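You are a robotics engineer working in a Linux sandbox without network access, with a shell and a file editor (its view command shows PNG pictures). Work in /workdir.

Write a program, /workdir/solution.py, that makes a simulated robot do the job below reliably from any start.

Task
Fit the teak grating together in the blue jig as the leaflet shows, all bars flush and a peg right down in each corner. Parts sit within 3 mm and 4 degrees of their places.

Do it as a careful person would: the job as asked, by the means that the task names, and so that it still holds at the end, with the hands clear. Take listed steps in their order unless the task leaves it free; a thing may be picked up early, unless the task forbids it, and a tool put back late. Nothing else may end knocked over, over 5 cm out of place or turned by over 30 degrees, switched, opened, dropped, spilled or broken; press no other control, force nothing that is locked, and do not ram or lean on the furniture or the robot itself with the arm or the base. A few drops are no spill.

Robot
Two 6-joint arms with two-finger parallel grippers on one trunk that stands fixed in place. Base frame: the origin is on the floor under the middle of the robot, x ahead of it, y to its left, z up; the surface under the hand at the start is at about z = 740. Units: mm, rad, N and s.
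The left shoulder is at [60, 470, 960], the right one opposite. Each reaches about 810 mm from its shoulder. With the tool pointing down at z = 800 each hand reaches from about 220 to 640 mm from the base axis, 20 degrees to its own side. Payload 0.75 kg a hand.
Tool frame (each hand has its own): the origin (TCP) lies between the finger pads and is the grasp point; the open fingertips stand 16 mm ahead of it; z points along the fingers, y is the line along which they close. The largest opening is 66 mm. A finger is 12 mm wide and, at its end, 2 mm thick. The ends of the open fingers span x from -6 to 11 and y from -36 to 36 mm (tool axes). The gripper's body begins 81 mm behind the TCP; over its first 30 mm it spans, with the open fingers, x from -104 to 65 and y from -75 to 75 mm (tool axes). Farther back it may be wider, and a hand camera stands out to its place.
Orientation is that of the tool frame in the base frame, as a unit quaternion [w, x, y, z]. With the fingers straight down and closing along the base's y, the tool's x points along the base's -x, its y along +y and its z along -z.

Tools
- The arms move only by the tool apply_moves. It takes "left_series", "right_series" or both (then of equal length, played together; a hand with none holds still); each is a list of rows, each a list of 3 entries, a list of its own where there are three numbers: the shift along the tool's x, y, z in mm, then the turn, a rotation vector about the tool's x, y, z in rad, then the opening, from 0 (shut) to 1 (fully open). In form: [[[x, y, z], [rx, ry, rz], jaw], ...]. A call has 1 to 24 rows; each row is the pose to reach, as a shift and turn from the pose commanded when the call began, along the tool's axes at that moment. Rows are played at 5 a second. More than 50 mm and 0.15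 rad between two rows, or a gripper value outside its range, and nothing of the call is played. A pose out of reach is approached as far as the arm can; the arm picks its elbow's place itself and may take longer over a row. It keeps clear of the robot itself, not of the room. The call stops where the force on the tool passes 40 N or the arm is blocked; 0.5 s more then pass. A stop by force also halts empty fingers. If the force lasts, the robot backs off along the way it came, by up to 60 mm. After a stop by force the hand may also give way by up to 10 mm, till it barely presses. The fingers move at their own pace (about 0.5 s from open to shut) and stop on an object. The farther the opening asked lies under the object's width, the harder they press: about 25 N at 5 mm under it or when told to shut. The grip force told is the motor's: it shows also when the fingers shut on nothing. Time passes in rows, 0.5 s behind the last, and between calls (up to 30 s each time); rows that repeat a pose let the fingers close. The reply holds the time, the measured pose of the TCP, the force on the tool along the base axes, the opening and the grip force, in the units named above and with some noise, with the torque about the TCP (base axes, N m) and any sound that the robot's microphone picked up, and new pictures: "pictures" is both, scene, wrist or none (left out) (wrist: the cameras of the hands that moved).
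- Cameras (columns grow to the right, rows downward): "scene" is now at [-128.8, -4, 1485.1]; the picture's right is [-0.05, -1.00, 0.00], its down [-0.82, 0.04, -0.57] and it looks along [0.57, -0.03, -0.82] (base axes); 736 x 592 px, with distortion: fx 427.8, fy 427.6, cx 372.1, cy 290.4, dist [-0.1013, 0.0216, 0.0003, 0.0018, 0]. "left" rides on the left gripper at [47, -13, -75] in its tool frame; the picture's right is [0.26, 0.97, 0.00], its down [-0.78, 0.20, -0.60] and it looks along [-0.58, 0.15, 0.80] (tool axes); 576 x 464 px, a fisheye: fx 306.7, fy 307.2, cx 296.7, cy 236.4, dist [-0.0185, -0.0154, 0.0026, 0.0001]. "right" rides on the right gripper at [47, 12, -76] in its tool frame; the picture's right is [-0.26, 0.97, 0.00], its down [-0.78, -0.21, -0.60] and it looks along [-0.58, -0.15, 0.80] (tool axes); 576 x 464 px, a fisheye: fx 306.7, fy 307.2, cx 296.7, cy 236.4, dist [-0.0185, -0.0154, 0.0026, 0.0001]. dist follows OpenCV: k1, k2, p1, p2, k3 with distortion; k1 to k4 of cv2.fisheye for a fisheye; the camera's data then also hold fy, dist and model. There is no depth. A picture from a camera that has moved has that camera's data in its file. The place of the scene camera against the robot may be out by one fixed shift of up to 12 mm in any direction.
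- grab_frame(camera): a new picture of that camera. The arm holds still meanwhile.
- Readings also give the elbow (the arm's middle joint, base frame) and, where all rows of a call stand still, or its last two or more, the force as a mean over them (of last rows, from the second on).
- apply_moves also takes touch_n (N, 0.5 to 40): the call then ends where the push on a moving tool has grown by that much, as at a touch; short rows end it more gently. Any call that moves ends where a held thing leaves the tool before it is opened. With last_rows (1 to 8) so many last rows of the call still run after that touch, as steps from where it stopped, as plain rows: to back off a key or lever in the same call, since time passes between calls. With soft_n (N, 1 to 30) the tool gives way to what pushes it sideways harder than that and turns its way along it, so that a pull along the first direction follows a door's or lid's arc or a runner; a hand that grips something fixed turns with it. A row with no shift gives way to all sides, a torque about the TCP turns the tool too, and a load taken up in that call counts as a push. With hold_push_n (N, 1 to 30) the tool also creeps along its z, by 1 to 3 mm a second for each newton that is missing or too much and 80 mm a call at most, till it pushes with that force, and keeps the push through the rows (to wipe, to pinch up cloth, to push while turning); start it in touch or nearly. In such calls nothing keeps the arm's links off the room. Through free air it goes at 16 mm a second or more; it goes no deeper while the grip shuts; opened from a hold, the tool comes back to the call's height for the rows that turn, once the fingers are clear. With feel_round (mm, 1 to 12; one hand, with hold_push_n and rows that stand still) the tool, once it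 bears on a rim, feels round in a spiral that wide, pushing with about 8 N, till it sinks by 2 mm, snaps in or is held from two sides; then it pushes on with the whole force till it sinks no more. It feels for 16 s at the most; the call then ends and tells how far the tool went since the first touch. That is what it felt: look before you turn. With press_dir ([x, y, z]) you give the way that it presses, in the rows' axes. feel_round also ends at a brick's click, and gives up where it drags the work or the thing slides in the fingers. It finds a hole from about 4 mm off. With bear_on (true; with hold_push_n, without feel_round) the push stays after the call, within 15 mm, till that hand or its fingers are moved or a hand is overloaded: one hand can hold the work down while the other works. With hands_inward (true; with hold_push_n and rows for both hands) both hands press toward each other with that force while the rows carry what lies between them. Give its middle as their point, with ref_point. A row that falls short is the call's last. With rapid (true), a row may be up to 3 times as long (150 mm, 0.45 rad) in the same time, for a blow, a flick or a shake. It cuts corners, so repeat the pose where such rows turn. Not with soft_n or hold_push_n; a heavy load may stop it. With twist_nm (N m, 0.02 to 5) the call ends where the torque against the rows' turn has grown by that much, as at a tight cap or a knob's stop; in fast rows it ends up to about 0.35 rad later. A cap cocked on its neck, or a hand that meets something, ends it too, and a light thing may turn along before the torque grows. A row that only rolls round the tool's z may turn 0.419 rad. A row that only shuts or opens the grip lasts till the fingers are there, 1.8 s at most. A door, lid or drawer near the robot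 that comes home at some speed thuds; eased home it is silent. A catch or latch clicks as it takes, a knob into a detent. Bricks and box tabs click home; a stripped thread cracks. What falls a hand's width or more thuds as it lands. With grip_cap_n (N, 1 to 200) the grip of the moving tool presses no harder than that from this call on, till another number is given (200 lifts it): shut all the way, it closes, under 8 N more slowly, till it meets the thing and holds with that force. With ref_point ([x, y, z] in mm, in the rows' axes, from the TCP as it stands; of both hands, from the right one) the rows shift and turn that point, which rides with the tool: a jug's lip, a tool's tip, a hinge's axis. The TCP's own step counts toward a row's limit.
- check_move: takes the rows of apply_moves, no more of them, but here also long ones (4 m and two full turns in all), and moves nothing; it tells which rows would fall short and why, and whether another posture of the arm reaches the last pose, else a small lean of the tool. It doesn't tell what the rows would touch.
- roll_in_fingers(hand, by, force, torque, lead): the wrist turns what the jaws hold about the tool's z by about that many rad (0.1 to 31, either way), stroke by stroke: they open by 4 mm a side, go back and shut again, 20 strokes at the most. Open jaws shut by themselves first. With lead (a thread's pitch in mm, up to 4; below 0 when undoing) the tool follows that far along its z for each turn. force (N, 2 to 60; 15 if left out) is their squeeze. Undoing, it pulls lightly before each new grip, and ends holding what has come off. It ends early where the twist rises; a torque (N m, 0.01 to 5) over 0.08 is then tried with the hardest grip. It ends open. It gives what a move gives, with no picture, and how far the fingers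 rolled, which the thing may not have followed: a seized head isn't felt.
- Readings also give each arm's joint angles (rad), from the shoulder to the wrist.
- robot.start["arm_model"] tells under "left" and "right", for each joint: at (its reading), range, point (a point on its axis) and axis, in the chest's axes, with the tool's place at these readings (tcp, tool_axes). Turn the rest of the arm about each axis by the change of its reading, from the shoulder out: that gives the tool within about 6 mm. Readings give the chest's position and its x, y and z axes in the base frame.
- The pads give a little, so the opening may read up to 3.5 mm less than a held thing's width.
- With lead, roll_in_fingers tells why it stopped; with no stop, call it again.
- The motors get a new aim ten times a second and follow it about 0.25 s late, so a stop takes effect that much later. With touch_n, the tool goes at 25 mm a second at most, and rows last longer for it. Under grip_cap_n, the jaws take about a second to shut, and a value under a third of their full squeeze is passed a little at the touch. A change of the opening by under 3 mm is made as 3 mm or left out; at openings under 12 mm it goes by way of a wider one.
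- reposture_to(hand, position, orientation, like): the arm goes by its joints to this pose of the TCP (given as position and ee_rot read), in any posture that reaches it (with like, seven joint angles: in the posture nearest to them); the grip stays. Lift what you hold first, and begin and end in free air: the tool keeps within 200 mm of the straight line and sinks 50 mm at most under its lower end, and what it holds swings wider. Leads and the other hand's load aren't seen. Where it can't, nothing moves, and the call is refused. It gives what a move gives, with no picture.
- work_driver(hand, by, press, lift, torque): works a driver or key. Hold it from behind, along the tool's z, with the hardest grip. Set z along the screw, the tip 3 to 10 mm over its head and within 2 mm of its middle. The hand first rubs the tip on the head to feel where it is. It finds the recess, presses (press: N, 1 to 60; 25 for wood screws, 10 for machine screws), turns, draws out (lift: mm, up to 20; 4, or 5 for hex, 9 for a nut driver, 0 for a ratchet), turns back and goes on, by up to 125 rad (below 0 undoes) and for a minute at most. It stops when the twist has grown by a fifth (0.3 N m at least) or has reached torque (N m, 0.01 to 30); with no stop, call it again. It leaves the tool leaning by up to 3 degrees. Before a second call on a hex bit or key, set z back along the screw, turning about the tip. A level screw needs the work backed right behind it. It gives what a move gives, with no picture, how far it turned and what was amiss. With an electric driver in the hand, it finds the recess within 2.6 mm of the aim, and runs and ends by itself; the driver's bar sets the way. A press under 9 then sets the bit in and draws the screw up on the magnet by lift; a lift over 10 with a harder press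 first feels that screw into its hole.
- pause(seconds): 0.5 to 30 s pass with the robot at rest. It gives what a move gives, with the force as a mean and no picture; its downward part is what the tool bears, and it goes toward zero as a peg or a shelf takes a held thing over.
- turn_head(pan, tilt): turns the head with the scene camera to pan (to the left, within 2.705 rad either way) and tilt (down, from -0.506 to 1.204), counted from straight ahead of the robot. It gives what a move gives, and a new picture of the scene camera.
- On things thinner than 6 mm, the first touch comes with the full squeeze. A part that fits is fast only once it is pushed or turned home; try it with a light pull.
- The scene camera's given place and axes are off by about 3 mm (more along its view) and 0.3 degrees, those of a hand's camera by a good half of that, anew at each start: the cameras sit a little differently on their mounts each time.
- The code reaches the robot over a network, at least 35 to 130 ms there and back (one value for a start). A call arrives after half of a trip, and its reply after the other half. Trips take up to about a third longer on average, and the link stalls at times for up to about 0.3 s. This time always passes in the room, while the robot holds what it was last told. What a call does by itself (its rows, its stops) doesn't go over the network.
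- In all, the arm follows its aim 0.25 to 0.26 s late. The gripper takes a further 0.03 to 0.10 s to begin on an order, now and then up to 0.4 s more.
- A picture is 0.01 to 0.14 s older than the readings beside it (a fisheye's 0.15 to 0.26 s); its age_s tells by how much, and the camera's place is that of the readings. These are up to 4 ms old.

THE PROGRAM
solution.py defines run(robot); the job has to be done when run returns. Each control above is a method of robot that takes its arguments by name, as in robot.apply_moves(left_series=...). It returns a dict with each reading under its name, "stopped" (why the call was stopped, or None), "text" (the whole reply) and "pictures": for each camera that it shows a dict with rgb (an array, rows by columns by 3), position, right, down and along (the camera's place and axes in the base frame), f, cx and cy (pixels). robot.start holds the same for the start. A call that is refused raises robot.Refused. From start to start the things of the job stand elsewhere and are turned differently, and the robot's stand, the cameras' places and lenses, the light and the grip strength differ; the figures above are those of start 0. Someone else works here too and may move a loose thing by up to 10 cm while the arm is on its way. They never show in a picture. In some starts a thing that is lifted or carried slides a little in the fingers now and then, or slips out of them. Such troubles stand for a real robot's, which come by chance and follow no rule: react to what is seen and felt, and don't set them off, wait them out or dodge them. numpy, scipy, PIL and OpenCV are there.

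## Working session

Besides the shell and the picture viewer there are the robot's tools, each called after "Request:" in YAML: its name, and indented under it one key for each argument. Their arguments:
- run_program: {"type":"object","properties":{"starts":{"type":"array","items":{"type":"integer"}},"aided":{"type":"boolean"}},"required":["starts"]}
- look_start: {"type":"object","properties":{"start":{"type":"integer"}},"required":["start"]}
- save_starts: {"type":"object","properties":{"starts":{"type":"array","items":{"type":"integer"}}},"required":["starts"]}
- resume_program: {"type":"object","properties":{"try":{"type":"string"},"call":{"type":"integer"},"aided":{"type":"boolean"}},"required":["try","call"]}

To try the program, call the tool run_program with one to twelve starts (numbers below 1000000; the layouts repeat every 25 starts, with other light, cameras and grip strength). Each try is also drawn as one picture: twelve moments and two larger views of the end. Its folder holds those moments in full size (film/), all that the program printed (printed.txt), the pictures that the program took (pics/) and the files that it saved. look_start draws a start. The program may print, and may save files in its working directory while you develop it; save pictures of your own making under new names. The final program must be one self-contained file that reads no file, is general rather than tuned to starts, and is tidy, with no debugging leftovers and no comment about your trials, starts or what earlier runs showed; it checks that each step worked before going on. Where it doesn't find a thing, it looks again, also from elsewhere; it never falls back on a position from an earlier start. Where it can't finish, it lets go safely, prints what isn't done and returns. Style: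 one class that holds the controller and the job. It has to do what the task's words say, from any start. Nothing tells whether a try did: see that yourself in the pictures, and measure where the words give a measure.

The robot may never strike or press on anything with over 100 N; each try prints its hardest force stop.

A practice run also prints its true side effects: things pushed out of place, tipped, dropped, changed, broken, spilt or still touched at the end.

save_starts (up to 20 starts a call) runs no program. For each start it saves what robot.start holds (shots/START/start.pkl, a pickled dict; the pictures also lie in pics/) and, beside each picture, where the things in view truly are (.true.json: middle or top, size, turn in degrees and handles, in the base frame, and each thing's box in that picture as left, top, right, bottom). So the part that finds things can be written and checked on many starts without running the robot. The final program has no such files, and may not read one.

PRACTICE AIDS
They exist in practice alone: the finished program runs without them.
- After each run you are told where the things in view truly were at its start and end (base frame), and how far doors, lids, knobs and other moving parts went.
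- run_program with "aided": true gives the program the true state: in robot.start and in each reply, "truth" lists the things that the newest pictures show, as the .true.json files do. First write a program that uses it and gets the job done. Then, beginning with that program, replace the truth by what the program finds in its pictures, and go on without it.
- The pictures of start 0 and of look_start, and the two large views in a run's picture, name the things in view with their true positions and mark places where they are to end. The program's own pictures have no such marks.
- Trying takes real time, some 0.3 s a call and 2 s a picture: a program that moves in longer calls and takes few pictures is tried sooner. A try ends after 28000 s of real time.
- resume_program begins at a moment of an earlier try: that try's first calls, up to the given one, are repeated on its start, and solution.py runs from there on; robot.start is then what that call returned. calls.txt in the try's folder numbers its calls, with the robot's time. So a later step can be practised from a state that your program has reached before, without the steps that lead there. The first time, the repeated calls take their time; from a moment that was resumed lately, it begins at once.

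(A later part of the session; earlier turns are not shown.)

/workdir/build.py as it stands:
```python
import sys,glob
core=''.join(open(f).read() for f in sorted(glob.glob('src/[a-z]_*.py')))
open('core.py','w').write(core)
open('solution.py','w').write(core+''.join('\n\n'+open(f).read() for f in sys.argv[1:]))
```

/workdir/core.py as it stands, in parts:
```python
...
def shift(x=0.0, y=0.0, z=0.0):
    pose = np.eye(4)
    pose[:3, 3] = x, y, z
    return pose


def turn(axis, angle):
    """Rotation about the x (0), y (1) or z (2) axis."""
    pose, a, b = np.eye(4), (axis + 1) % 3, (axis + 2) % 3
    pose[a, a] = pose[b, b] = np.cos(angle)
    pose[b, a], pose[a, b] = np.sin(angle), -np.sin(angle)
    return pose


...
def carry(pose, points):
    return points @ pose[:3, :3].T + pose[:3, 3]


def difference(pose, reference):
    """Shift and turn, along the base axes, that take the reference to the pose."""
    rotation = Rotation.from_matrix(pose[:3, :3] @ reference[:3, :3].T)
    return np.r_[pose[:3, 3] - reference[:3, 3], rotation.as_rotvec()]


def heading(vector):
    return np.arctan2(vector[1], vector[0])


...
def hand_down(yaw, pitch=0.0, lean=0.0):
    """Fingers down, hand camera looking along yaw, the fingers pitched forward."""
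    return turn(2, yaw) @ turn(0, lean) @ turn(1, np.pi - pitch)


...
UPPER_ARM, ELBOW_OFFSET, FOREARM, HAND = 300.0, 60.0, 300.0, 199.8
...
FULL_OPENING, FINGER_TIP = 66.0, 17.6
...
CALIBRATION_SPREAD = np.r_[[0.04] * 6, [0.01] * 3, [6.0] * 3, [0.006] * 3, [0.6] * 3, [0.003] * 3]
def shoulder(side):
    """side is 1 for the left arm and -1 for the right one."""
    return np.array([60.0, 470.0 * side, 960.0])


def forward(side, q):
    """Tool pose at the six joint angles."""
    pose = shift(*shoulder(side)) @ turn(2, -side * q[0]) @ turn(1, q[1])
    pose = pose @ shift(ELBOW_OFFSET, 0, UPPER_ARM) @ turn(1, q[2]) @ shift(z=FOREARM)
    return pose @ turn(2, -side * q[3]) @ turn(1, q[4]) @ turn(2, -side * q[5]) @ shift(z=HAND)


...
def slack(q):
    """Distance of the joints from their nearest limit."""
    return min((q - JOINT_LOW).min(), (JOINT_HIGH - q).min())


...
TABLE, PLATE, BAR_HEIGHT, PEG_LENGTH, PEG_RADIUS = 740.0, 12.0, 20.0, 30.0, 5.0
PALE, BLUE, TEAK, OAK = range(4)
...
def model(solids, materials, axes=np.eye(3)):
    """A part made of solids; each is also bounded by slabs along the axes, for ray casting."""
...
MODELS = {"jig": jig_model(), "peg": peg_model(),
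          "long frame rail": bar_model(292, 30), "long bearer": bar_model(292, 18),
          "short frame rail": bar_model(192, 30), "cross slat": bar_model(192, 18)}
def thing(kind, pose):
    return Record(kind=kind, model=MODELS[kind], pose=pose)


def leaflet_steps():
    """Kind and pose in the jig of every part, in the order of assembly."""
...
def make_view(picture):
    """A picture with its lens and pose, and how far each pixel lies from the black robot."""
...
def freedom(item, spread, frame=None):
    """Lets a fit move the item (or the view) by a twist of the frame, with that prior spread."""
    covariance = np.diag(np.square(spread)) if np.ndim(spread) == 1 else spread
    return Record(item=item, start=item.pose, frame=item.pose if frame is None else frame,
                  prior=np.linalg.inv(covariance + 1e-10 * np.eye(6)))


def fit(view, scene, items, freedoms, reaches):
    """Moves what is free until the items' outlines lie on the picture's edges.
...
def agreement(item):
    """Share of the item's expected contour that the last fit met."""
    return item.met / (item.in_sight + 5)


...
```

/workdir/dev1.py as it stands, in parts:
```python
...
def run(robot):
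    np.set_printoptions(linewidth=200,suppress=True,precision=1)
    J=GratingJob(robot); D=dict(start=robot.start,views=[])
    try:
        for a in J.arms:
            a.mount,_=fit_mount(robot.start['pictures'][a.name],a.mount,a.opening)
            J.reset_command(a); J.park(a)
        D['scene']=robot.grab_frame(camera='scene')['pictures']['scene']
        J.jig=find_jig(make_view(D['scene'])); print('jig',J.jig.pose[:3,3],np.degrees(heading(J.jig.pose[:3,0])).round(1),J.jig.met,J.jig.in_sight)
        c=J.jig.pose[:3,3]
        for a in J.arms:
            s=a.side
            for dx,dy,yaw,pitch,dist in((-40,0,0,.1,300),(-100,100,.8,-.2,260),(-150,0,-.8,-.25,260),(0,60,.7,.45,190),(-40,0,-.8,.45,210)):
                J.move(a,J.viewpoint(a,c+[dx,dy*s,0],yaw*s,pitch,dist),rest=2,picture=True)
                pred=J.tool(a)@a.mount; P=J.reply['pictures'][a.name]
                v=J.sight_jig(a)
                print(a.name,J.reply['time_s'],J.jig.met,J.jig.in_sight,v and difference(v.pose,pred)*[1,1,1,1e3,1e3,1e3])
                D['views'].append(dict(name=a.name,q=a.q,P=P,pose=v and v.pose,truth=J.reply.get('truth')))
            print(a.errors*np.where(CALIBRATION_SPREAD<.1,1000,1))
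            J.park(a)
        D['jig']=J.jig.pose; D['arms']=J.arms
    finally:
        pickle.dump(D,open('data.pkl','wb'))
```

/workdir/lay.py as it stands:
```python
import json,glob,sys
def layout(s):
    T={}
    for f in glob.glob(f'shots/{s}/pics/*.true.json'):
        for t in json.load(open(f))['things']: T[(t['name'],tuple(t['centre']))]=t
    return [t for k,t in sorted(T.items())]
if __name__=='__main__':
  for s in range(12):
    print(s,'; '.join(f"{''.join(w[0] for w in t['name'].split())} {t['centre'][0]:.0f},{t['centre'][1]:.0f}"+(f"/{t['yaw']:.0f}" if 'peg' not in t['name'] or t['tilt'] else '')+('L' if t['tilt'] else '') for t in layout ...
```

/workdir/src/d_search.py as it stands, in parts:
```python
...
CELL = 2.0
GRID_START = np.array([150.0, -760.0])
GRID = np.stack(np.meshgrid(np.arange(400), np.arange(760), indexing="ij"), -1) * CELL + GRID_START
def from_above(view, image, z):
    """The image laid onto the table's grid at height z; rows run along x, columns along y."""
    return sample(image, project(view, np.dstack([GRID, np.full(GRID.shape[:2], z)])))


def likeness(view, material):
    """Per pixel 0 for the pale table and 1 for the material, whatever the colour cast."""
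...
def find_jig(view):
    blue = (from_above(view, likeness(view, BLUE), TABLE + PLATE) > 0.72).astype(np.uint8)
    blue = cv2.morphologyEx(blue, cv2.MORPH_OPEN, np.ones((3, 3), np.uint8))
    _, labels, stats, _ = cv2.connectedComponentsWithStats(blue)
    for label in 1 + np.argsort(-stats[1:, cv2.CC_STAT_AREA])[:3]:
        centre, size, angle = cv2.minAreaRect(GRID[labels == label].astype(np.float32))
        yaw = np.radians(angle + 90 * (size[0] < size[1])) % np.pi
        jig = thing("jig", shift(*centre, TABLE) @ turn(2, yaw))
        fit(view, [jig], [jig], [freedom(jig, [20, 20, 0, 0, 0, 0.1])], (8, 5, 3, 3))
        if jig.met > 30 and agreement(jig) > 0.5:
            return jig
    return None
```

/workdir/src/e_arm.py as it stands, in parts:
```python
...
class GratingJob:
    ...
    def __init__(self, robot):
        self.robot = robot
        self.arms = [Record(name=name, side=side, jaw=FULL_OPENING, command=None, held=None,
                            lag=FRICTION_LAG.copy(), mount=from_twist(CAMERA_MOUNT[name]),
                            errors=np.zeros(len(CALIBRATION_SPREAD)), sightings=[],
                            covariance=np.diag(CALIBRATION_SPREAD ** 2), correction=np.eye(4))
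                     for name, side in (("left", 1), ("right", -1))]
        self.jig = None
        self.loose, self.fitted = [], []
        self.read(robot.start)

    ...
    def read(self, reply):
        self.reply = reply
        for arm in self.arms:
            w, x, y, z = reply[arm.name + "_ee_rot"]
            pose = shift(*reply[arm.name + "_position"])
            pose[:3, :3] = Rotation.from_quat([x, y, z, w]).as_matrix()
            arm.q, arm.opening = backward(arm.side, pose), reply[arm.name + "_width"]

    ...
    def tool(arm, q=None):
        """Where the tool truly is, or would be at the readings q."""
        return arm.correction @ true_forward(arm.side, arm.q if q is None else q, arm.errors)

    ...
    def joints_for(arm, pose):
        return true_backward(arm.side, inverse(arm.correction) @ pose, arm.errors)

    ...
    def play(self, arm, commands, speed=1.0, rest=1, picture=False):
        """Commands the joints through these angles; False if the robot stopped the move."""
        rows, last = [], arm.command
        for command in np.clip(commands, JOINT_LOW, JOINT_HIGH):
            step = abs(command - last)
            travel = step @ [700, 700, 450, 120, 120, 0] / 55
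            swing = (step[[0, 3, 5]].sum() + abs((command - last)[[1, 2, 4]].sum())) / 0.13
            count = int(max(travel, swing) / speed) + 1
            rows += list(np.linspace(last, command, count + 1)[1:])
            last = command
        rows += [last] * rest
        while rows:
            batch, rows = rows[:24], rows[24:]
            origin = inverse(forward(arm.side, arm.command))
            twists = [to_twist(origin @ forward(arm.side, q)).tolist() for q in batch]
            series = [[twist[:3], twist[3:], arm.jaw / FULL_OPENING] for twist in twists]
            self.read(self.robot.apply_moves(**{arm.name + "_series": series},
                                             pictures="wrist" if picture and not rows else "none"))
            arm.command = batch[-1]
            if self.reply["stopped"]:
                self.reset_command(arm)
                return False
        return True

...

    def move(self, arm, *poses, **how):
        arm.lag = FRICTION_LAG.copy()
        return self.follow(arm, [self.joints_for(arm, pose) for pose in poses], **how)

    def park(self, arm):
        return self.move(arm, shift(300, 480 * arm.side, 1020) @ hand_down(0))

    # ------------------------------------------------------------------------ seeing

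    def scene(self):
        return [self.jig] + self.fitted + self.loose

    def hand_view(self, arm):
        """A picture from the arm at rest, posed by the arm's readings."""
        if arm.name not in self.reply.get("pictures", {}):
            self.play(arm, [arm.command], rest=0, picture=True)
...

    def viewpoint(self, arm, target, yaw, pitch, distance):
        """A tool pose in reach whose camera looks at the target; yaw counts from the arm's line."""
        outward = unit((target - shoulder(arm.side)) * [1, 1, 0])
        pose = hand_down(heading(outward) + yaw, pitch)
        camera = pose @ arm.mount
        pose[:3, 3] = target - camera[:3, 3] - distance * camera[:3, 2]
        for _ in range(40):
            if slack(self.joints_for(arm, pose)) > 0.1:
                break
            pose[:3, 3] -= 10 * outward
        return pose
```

View /workdir/v/a.png

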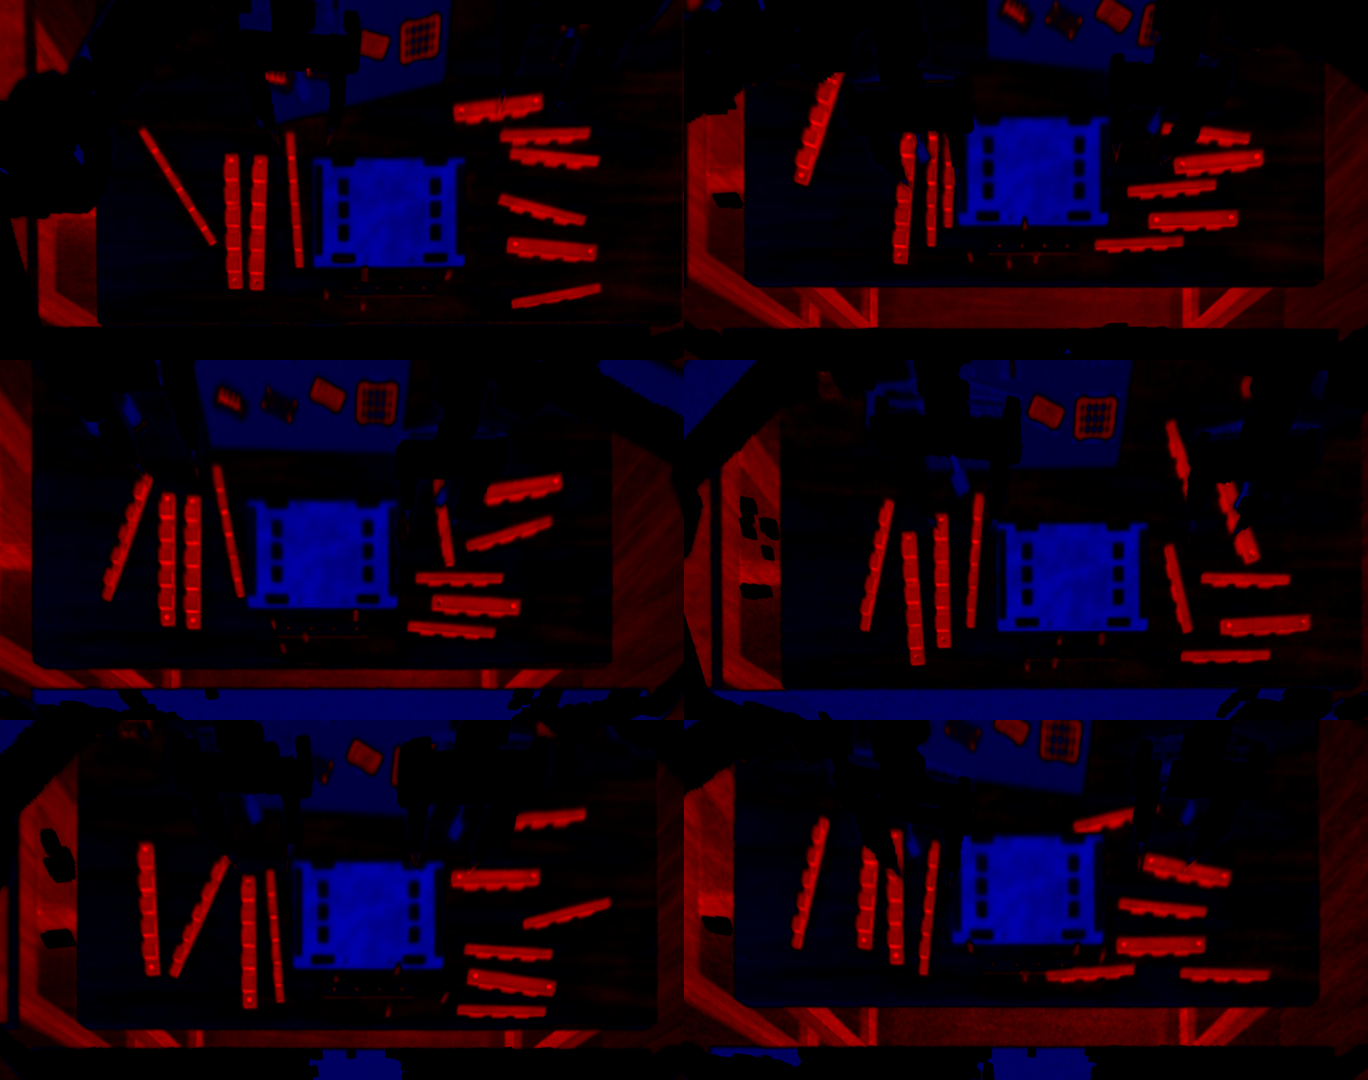

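```bash
cd /workdir && sed -i 's/TABLE + PLATE) > 0.72/TABLE + PLATE) > 0.55/' src/d_search.py && python build.py dev1.py && cat > t5.py <<'E'
from core import *
import pickle,time
np.set_printoptions(linewidth=200,suppress=True,precision=1)
for s in range(1,12):
    S=pickle.load(open(f'shots/{s}/start.pkl','rb')); t=time.time()
    j=find_jig(make_view(S['pictures']['scene'])); print(s,j and (j.pose[:3,3],np.degrees(heading(j.pose[:3,0])).round(1),j.met,j.in_sight),round(time.time()-t,2))
E
python t5.py
```

```text
1 (array([ 478.5, -105. ,  740. ]), np.float64(90.2), 243, 256) 0.16
2 (array([574.7,  -5.6, 740. ]), np.float64(90.0), 165, 170) 0.13
3 (array([520.2, -58.1, 740. ]), np.float64(89.9), 191, 209) 0.14
4 (array([571.4, -18.1, 740. ]), np.float64(90.0), 183, 184) 0.15
5 (array([520.4,  42.3, 740. ]), np.float64(90.0), 170, 173) 0.14
6 (array([468.1,  91. , 740. ]), np.float64(89.8), 240, 245) 0.14
7 (array([574.1,  -7.4, 740. ]), np.float64(90.1), 159, 168) 0.14
8 (array([579.7,  89.6, 740. ]), np.float64(90.1), 156, 158) 0.14
9 (array([527.9,  42.1, 740. ]), np.float64(89.8), 203, 206) 0.14
10 (array([ 469.5, -104.1,  740. ]), np.float64(90.2), 228, 233) 0.13
11 (array([518.7, -59.7, 740. ]), np.float64(89.9), 170, 172) 0.14
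```

Request:
run_program:
  starts: [1]

```text
start 1: the program crashed; ended at 46 s after 13 calls; force stops 1, the hardest at 52 N; side effects: none; picture: runs/008_start1/film.png
truly, at the start (base frame, mm): long frame rail middle [448.0, 233.0, 750.0], turned 1.0 degrees; long bearer middle [495.0, 97.0, 750.0], turned 4.0 degrees; long bearer middle [525.0, 356.0, 750.0], turned 32.0 degrees; long frame rail middle [445.0, 177.0, 750.0], turned -2.0 degrees; short frame rail middle [379.0, -463.0, 750.0], turned -96.0 degrees; cross slat middle [277.0, -472.0, 750.0], turned -80.0 degrees; cross slat middle [464.0, -442.0, 750.0], turned 75.0 degrees; cross slat middle [626.0, -448.0, 750.0], turned -88.0 degrees; cross slat middle [577.0, -469.0, 750.0], turned 85.0 degrees; short frame rail middle [685.0, -346.0, 750.0], turned 97.0 degrees; oak peg middle [283.0, 28.0, 755.0], turned 175.0 degrees; oak peg middle [334.0, -57.0, 745.0], turned -90.0 degrees; oak peg middle [258.0, -52.0, 755.0], turned 150.0 degrees; oak peg middle [324.0, -239.0, 755.0], turned -44.0 degrees
truly, at the end (base frame, mm): long frame rail middle [448.0, 233.0, 750.0], turned 1.0 degrees; long bearer middle [495.0, 97.0, 750.0], turned 4.0 degrees; long bearer middle [525.0, 356.0, 750.0], turned 32.0 degrees; long frame rail middle [445.0, 177.0, 750.0], turned -2.0 degrees; short frame rail middle [379.0, -463.0, 750.0], turned -96.0 degrees; cross slat middle [277.0, -472.0, 750.0], turned -80.0 degrees; cross slat middle [464.0, -442.0, 750.0], turned 75.0 degrees; cross slat middle [626.0, -448.0, 750.0], turned -88.0 degrees; cross slat middle [577.0, -469.0, 750.0], turned 85.0 degrees; short frame rail middle [685.0, -346.0, 750.0], turned 97.0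 degrees; oak peg middle [283.0, 28.0, 755.0], turned 175.0 degrees; oak peg middle [334.0, -57.0, 745.0], turned -90.0 degrees; oak peg middle [258.0, -52.0, 755.0], turned 150.0 degrees; oak peg middle [324.0, -239.0, 755.0], turned -44.0 degrees; grating leaflet middle [800.0, -5.0, 873.0], turned -76.0 degrees
jig [ 478.6 -105.   740. ] 90.2 241 256
left 26.4 523 524 [17.5 10.7  4.7 -0.  32.  -8. ]
left 29.6 330 337 [ 0.3  0.2 -0.5  4.6 -2.7 -1.3]
left 34.4 524 529 [ 0.3 -0.7  2.1 -6.9 -1.5 -1.1]
left 40.1 388 460 [-1.2  0.5 -0.5 -6.5  5.1 -2.5]
Traceback (most recent call last):
  File "solution.py", line 686, in run
    pred=J.tool(a)@a.mount; P=J.reply['pictures'][a.name]
                              ~~~~~~~~~~~~~~~~~~~^^^^^^^^
KeyError: 'left'
```

```bash
cd /workdir && cut -c1-260 runs/008_start1/calls.txt; ls runs/008_start1/film
```

```text
1 0.9 s reposture_to
2 6.4 s apply_moves
3 10.5 s apply_moves
4 11.4 s reposture_to
5 16.5 s apply_moves
6 16.6 s grab_frame
7 22.5 s apply_moves
8 26.4 s apply_moves
9 29.6 s apply_moves
10 34.4 s apply_moves
11 40.1 s apply_moves
12 44.7 s apply_moves
13 46.1 s reposture_to
00_0s.png
01_6s.png
02_6s.png
03_16s.png
04_17s.png
05_23s.png
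06_23s.png
07_30s.png
08_40s.png
09_46s.png
10_46s.png
11_46s.png
```

View /workdir/runs/008_start1/film.png

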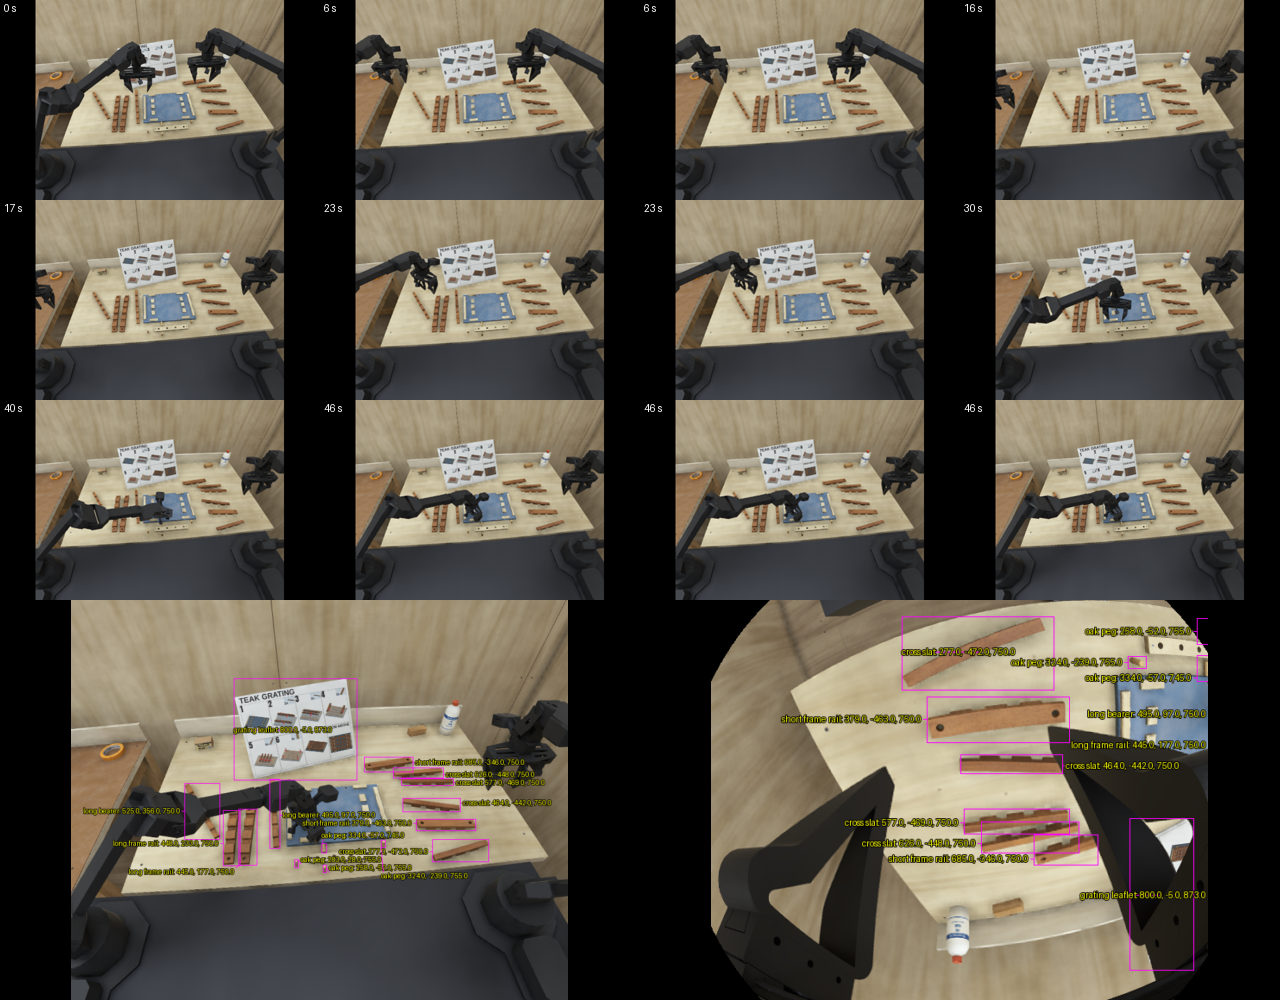

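```bash
cd /workdir && cat >> src/d_search.py <<'E'
def find_leaflet(view, jig):
    """A box that fills the room of the white leaflet, which leans back behind the jig."""
    offset = GRID - jig.pose[:2, 3]
    white = from_above(view, likeness(view, BLUE), TABLE) > 0.2
    white &= (offset[..., 0] > 135) & (abs(offset[..., 1]) < 450)
    white = cv2.morphologyEx(white.astype(np.uint8), cv2.MORPH_OPEN, np.ones((5, 5), np.uint8))
    count, labels, stats, _ = cv2.connectedComponentsWithStats(white)
    if count < 2 or stats[1:, cv2.CC_STAT_AREA].max() < 3000:
        return None
    white = labels == 1 + stats[1:, cv2.CC_STAT_AREA].argmax()
    columns = np.flatnonzero(white.any(0))
    front = GRID[white.argmax(0)[columns], columns]
    slope = np.median(front[20:, 0] - front[:-20, 0]) / (20 * CELL)
    depth = front[:, 0] - slope * front[:, 1]
    ends = front[abs(depth - np.median(depth)) < 12][[0, -1]]
    face = shift(*ends.mean(0), TABLE) @ turn(2, -np.arctan(slope)) @ turn(1, 0.5)
    return face @ shift(100, 0, 120), np.array([100, np.linalg.norm(ends[1] - ends[0]) / 2 + 15, 220])


def find_bars(view, kinds, known):
    """Finds bars of these kinds on the table by their teak colour, best match first."""
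    teak = np.clip(2.5 * (likeness(view, TEAK) - 0.15), 0, 1)
    teak = np.mean([from_above(view, teak, TABLE + z) for z in (4, 10, 16)], axis=0)
    size = int(np.hypot(*teak.shape))
    candidates = []
    for yaw in np.arange(0, np.pi, np.pi / 60):
        # The map is turned so that a bar of this heading runs along its columns.
        axes = turn(2, yaw)[:2, :2]
        origin = np.array(teak.shape) / 2 - axes @ [size / 2, size / 2]
        turned = cv2.warpAffine(teak, np.c_[axes[::-1, ::-1], origin[::-1]], (size, size),
                                flags=cv2.INTER_LINEAR | cv2.WARP_INVERSE_MAP)
        for kind in set(kinds):
            length, width = (2 * MODELS[kind].half[:2] / CELL).astype(int) | 1
            inside, strip = cv2.blur(turned, (width, length)), cv2.blur(turned, (3, length))
            cap = cv2.blur(turned, (width, 7))
            sides = sum(np.roll(strip, s * (width // 2 + 4), 1) for s in (-1, 1))
            caps = sum(np.roll(cap, s * (length // 2 + 5), 0) for s in (-1, 1))
            score = inside - 0.35 * (sides + caps)
            peaks = (score > 0.45) & (score == cv2.dilate(score, np.ones((15, 7), np.uint8)))
            candidates += [(score[tuple(cell)], kind, GRID_START + CELL * (origin + axes @ cell), yaw)
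                           for cell in np.argwhere(peaks)]
    bars, wanted = [], list(kinds)
    for _, kind, centre, yaw in sorted(candidates, key=lambda candidate: -candidate[0]):
        bar = thing(kind, shift(*centre, TABLE + BAR_HEIGHT / 2) @ turn(2, yaw))
        spine = carry(bar.pose, np.linspace(-1, 1, 30)[:, None] * [bar.model.half[0], 0, 0])
        if kind not in wanted or (gaps(spine, boxes_of(known + bars)) < 6).any():
            continue
        fit(view, known + bars + [bar], [bar], [freedom(bar, [6, 6, 0, 0, 0, 0.04])], (4, 3, 3))
        if agreement(bar) > 0.4:
            bars.append(bar)
            wanted.remove(kind)
    return bars


# ---------------------------------------------------------------------------- keeping clear


def boxes_of(items):
    """Pose and half size of a box round each solid of the items."""
    boxes = []
    for item in items:
        if item.kind == "peg":
            boxes.append((item.pose, item.model.half))
        else:
            boxes += [(item.pose @ shift(*(low + high) / 2), (high - low) / 2)
                      for low, high in item.model.slabs]
    return boxes


def gaps(points, boxes):
    """Distance of each point from the nearest box or the table; negative inside."""
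    nearest = points[:, 2] - TABLE
    middle = points.mean(0)
    extent = np.linalg.norm(points - middle, axis=1).max() + 40
    for pose, half in boxes:
        if (abs((middle - pose[:3, 3]) @ pose[:3, :3]) - half).max() < extent:
            nearest = np.minimum(nearest, (abs((points - pose[:3, 3]) @ pose[:3, :3]) - half).max(1))
    return nearest


def cage(low, high, spacing):
    """Points on the surface of a box."""
    ticks = [np.linspace(a, b, int(np.ceil((b - a) / spacing)) + 1) for a, b in zip(low, high)]
    points = np.array(list(product(*ticks)))
    return points[((points == low) | (points == high)).any(1)]


HAND_BODY = np.concatenate([cage((-30, -75, -105), (30, 75, -80), 15),
                            cage((30, -25, -98), (66, 25, -70), 12),
                            cage((-105, -22, -140), (-50, 22, -103), 20),
                            cage((-40, -40, -230), (40, 40, -105), 40)])


def finger_points(opening):
    """Points on both fingers, in the tool frame."""
    return np.array([[x, s * (opening / 2 + y), FINGER_TIP - t]
                     for t in (0, 4, 8, 13, 19, 26, 34, 43, 52, 62, 72, 85) for s in (-1, 1)
                     for x in np.linspace(-1.5 - 0.4 * t, 8.5 + 0.25 * t, 2 + t // 14)
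                     for y in (0, min(2.1 + 0.43 * t, 28))])


def stance(side, pose):
    """A pose as the wrist's bearing, range and height, and the hand's yaw, pitch and lean."""
    wrist = pose[:3, 3] - HAND * pose[:3, 2] - shoulder(side)
    yaw, lean, pitch = Rotation.from_matrix((pose @ hand_down(0))[:3, :3]).as_euler("ZXY")
    yaw = (yaw - heading(wrist) + np.pi) % (2 * np.pi) - np.pi
    return np.array([heading(wrist), np.hypot(*wrist[:2]), wrist[2], yaw, -pitch, lean])


def from_stance(side, bearing, distance, height, yaw, pitch, lean):
    wrist = shoulder(side) + [distance * np.cos(bearing), distance * np.sin(bearing), height]
    return shift(*wrist) @ hand_down(bearing + yaw, pitch, lean) @ shift(z=HAND)


def route(side, start, goal, rise, retreat):
    """Poses from start to goal that keep a load level, arched up and toward the shoulder."""
    first, last = stance(side, start), stance(side, goal)
    change = last - first
    length = np.linalg.norm(goal[:3, 3] - start[:3, 3]) + 2 * max(rise, retreat)
    turning = abs(change[0] + change[3]) + np.hypot(change[4], change[5])
    poses = []
    for t in np.linspace(0, 1, int(max(length / 28, turning / 0.085, abs(change[3]) / 0.12)) + 2)[1:]:
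        arch = min(1, 3 * t, 3 - 3 * t) * np.array([0, -retreat, rise, 0, 0, 0])
        poses.append(from_stance(side, *(first + t * change + arch)))
    return poses


E
python - <<'E'
import re
p='/workdir/src/e_arm.py'; s=open(p).read()
old=s[s.index("            step = abs(command - last)\n"):s.index("            rows += list(np.linspace")]
new='''            probe = difference(forward(arm.side, last + (command - last) / 10), forward(arm.side, last))
            count = int(max(np.linalg.norm(probe[:3]) / 4.0, np.linalg.norm(probe[3:]) / 0.012,
                            abs(command - last).max() / 0.16) / speed) + 1
'''
s=s.replace(old,new)
old=s[s.index("    def park(self, arm):"):s.index("    # ------------------------------------------------------------------------ seeing")]
new='''    def obstacles(self, without=None):
        return self.fixtures + boxes_of(item for item in self.scene() if item is not without)

    def travel(self, arm, goal, **how):
        """Moves through free air, by the flattest route that keeps hand and load clear."""
        arm.correction = np.eye(4)
        start, boxes = self.tool(arm), self.obstacles(arm.held)
        points = np.r_[finger_points(arm.opening), HAND_BODY]
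        if arm.held:
            points = np.r_[points, carry(arm.grip, cage(-arm.held.model.half, arm.held.model.half, 15))]
        wanted = min(18, *(gaps(carry(pose, points), boxes).min() - 4 for pose in (start, goal)))
        best, most = None, -np.inf
        for rise, retreat in ((0, 0), (25, 0), (25, 50), (60, 30), (25, 110), (70, 110), (40, 180),
                              (120, 60), (120, 180)):
            poses = route(arm.side, start, goal, rise, retreat)
            room = min(gaps(carry(pose, points), boxes).min() for pose in poses)
            room += 1000 * min(0, *(slack(self.joints_for(arm, pose)) + 0.02 for pose in poses))
            if room > most:
                best, most = poses, room
            if room >= wanted:
                break
        return most > min(0, wanted) and self.move(arm, *best, **how)

    def park(self, arm):
        return self.travel(arm, shift(300, 480 * arm.side, 1020) @ hand_down(0))

'''
s=s.replace(old,new)
s=s.replace("        self.loose, self.fitted = [], []\n","        self.loose, self.fitted, self.fixtures = [], [], []\n")
s=s.replace("        return [self.jig] + self.fitted + self.loose\n","        return ([self.jig] if self.jig else []) + self.fitted + self.loose\n")
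s=s.replace("def viewpoint(self, arm, target, yaw, pitch, distance):","def viewpoint(self, arm, target, yaw, pitch, height):")
s=s.replace("        pose[:3, 3] = target - camera[:3, 3] - distance * camera[:3, 2]\n","        pose[:3, 3] = target - camera[:3, 3] + (height + camera[2, 3]) * camera[:3, 2] / camera[2, 2]\n")
open(p,'w').write(s)
p='/workdir/dev1.py'; s=open(p).read()
s=s.replace("((-40,0,0,.1,300),(-100,100,.8,-.2,260),(-150,0,-.8,-.25,260),(0,60,.7,.45,190),(-40,0,-.8,.45,210))","((-40,0,0,.05,150),(-110,130,.8,-.25,150),(0,60,.7,.3,85),(-40,0,-.8,.3,85),(-160,20,-.7,-.3,140))")
s=s.replace("J.move(a,J.viewpoint","ok=J.travel(a,J.viewpoint").replace("print(a.name,J.reply['time_s'],J.jig.met,J.jig.in_sight,v and difference(v.pose,pred)*[1,1,1,1e3,1e3,1e3])","L.append((a.name,ok,J.reply['time_s'],J.jig.met,J.jig.in_sight,v and difference(v.pose,pred)*[1,1,1,1e3,1e3,1e3]))")
s=s.replace("            print(a.errors*np.where(CALIBRATION_SPREAD<.1,1000,1))\n","")
s=s.replace("views=[])","views=[]); L=D['log']=[]").replace("        c=J.jig.pose[:3,3]\n","        c=J.jig.pose[:3,3]; J.fixtures=[find_leaflet(make_view(D['scene']),J.jig)]\n")
open(p,'w').write(s)
E
python build.py dev1.py && cat > t5.py <<'E'
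from core import *
import pickle,time
from lay import layout
np.set_printoptions(linewidth=200,suppress=True,precision=1)
D=pickle.load(open('runs/008_start1/data.pkl','rb')); v=make_view(D['scene']); j=find_jig(v)
print(find_leaflet(v,j)); t=time.time()
B=find_bars(v,[k for k,_ in leaflet_steps()[:10]],[j]); print(time.time()-t)
for b in B: print(b.kind,b.pose[:3,3],np.degrees(heading(b.pose[:3,0])).round(1),b.met,b.in_sight)
for side in (1,-1):
    T=shift(400,100,900)@hand_down(.5,.4,.2); print(abs(from_stance(side,*stance(side,T))-T).max())
print(len(HAND_BODY),len(finger_points(30)))
E
python t5.py
```

```text
(array([[  0.9,  -0.2,   0.5, 882. ],
       [  0.2,   1. ,   0.1,  15.2],
       [ -0.5,   0. ,   0.9, 797.4],
       [  0. ,   0. ,   0. ,   1. ]]), array([100. , 228.7, 220. ]))
3.56642484664917
long frame rail [456.4 185.7 750. ] 178.1 105 115
long frame rail [459.4 241.8 750. ] 1.6 104 116
long bearer [507.1 104.6 750. ] 4.2 101 101
long bearer [537.2 366.1 750. ] 32.2 91 91
cross slat [ 289.3 -474.6  750. ] 100.4 55 74
short frame rail [ 485.9 -445.7  750. ] 75.0 29 52
short frame rail [ 652.7 -450.5  750. ] 91.1 29 50
cross slat [ 596.  -470.9  750. ] 84.4 41 42
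cross slat [ 387.7 -464.3  750. ] 84.0 30 53
1.1368683772161603e-13
1.1368683772161603e-13
304 196
```

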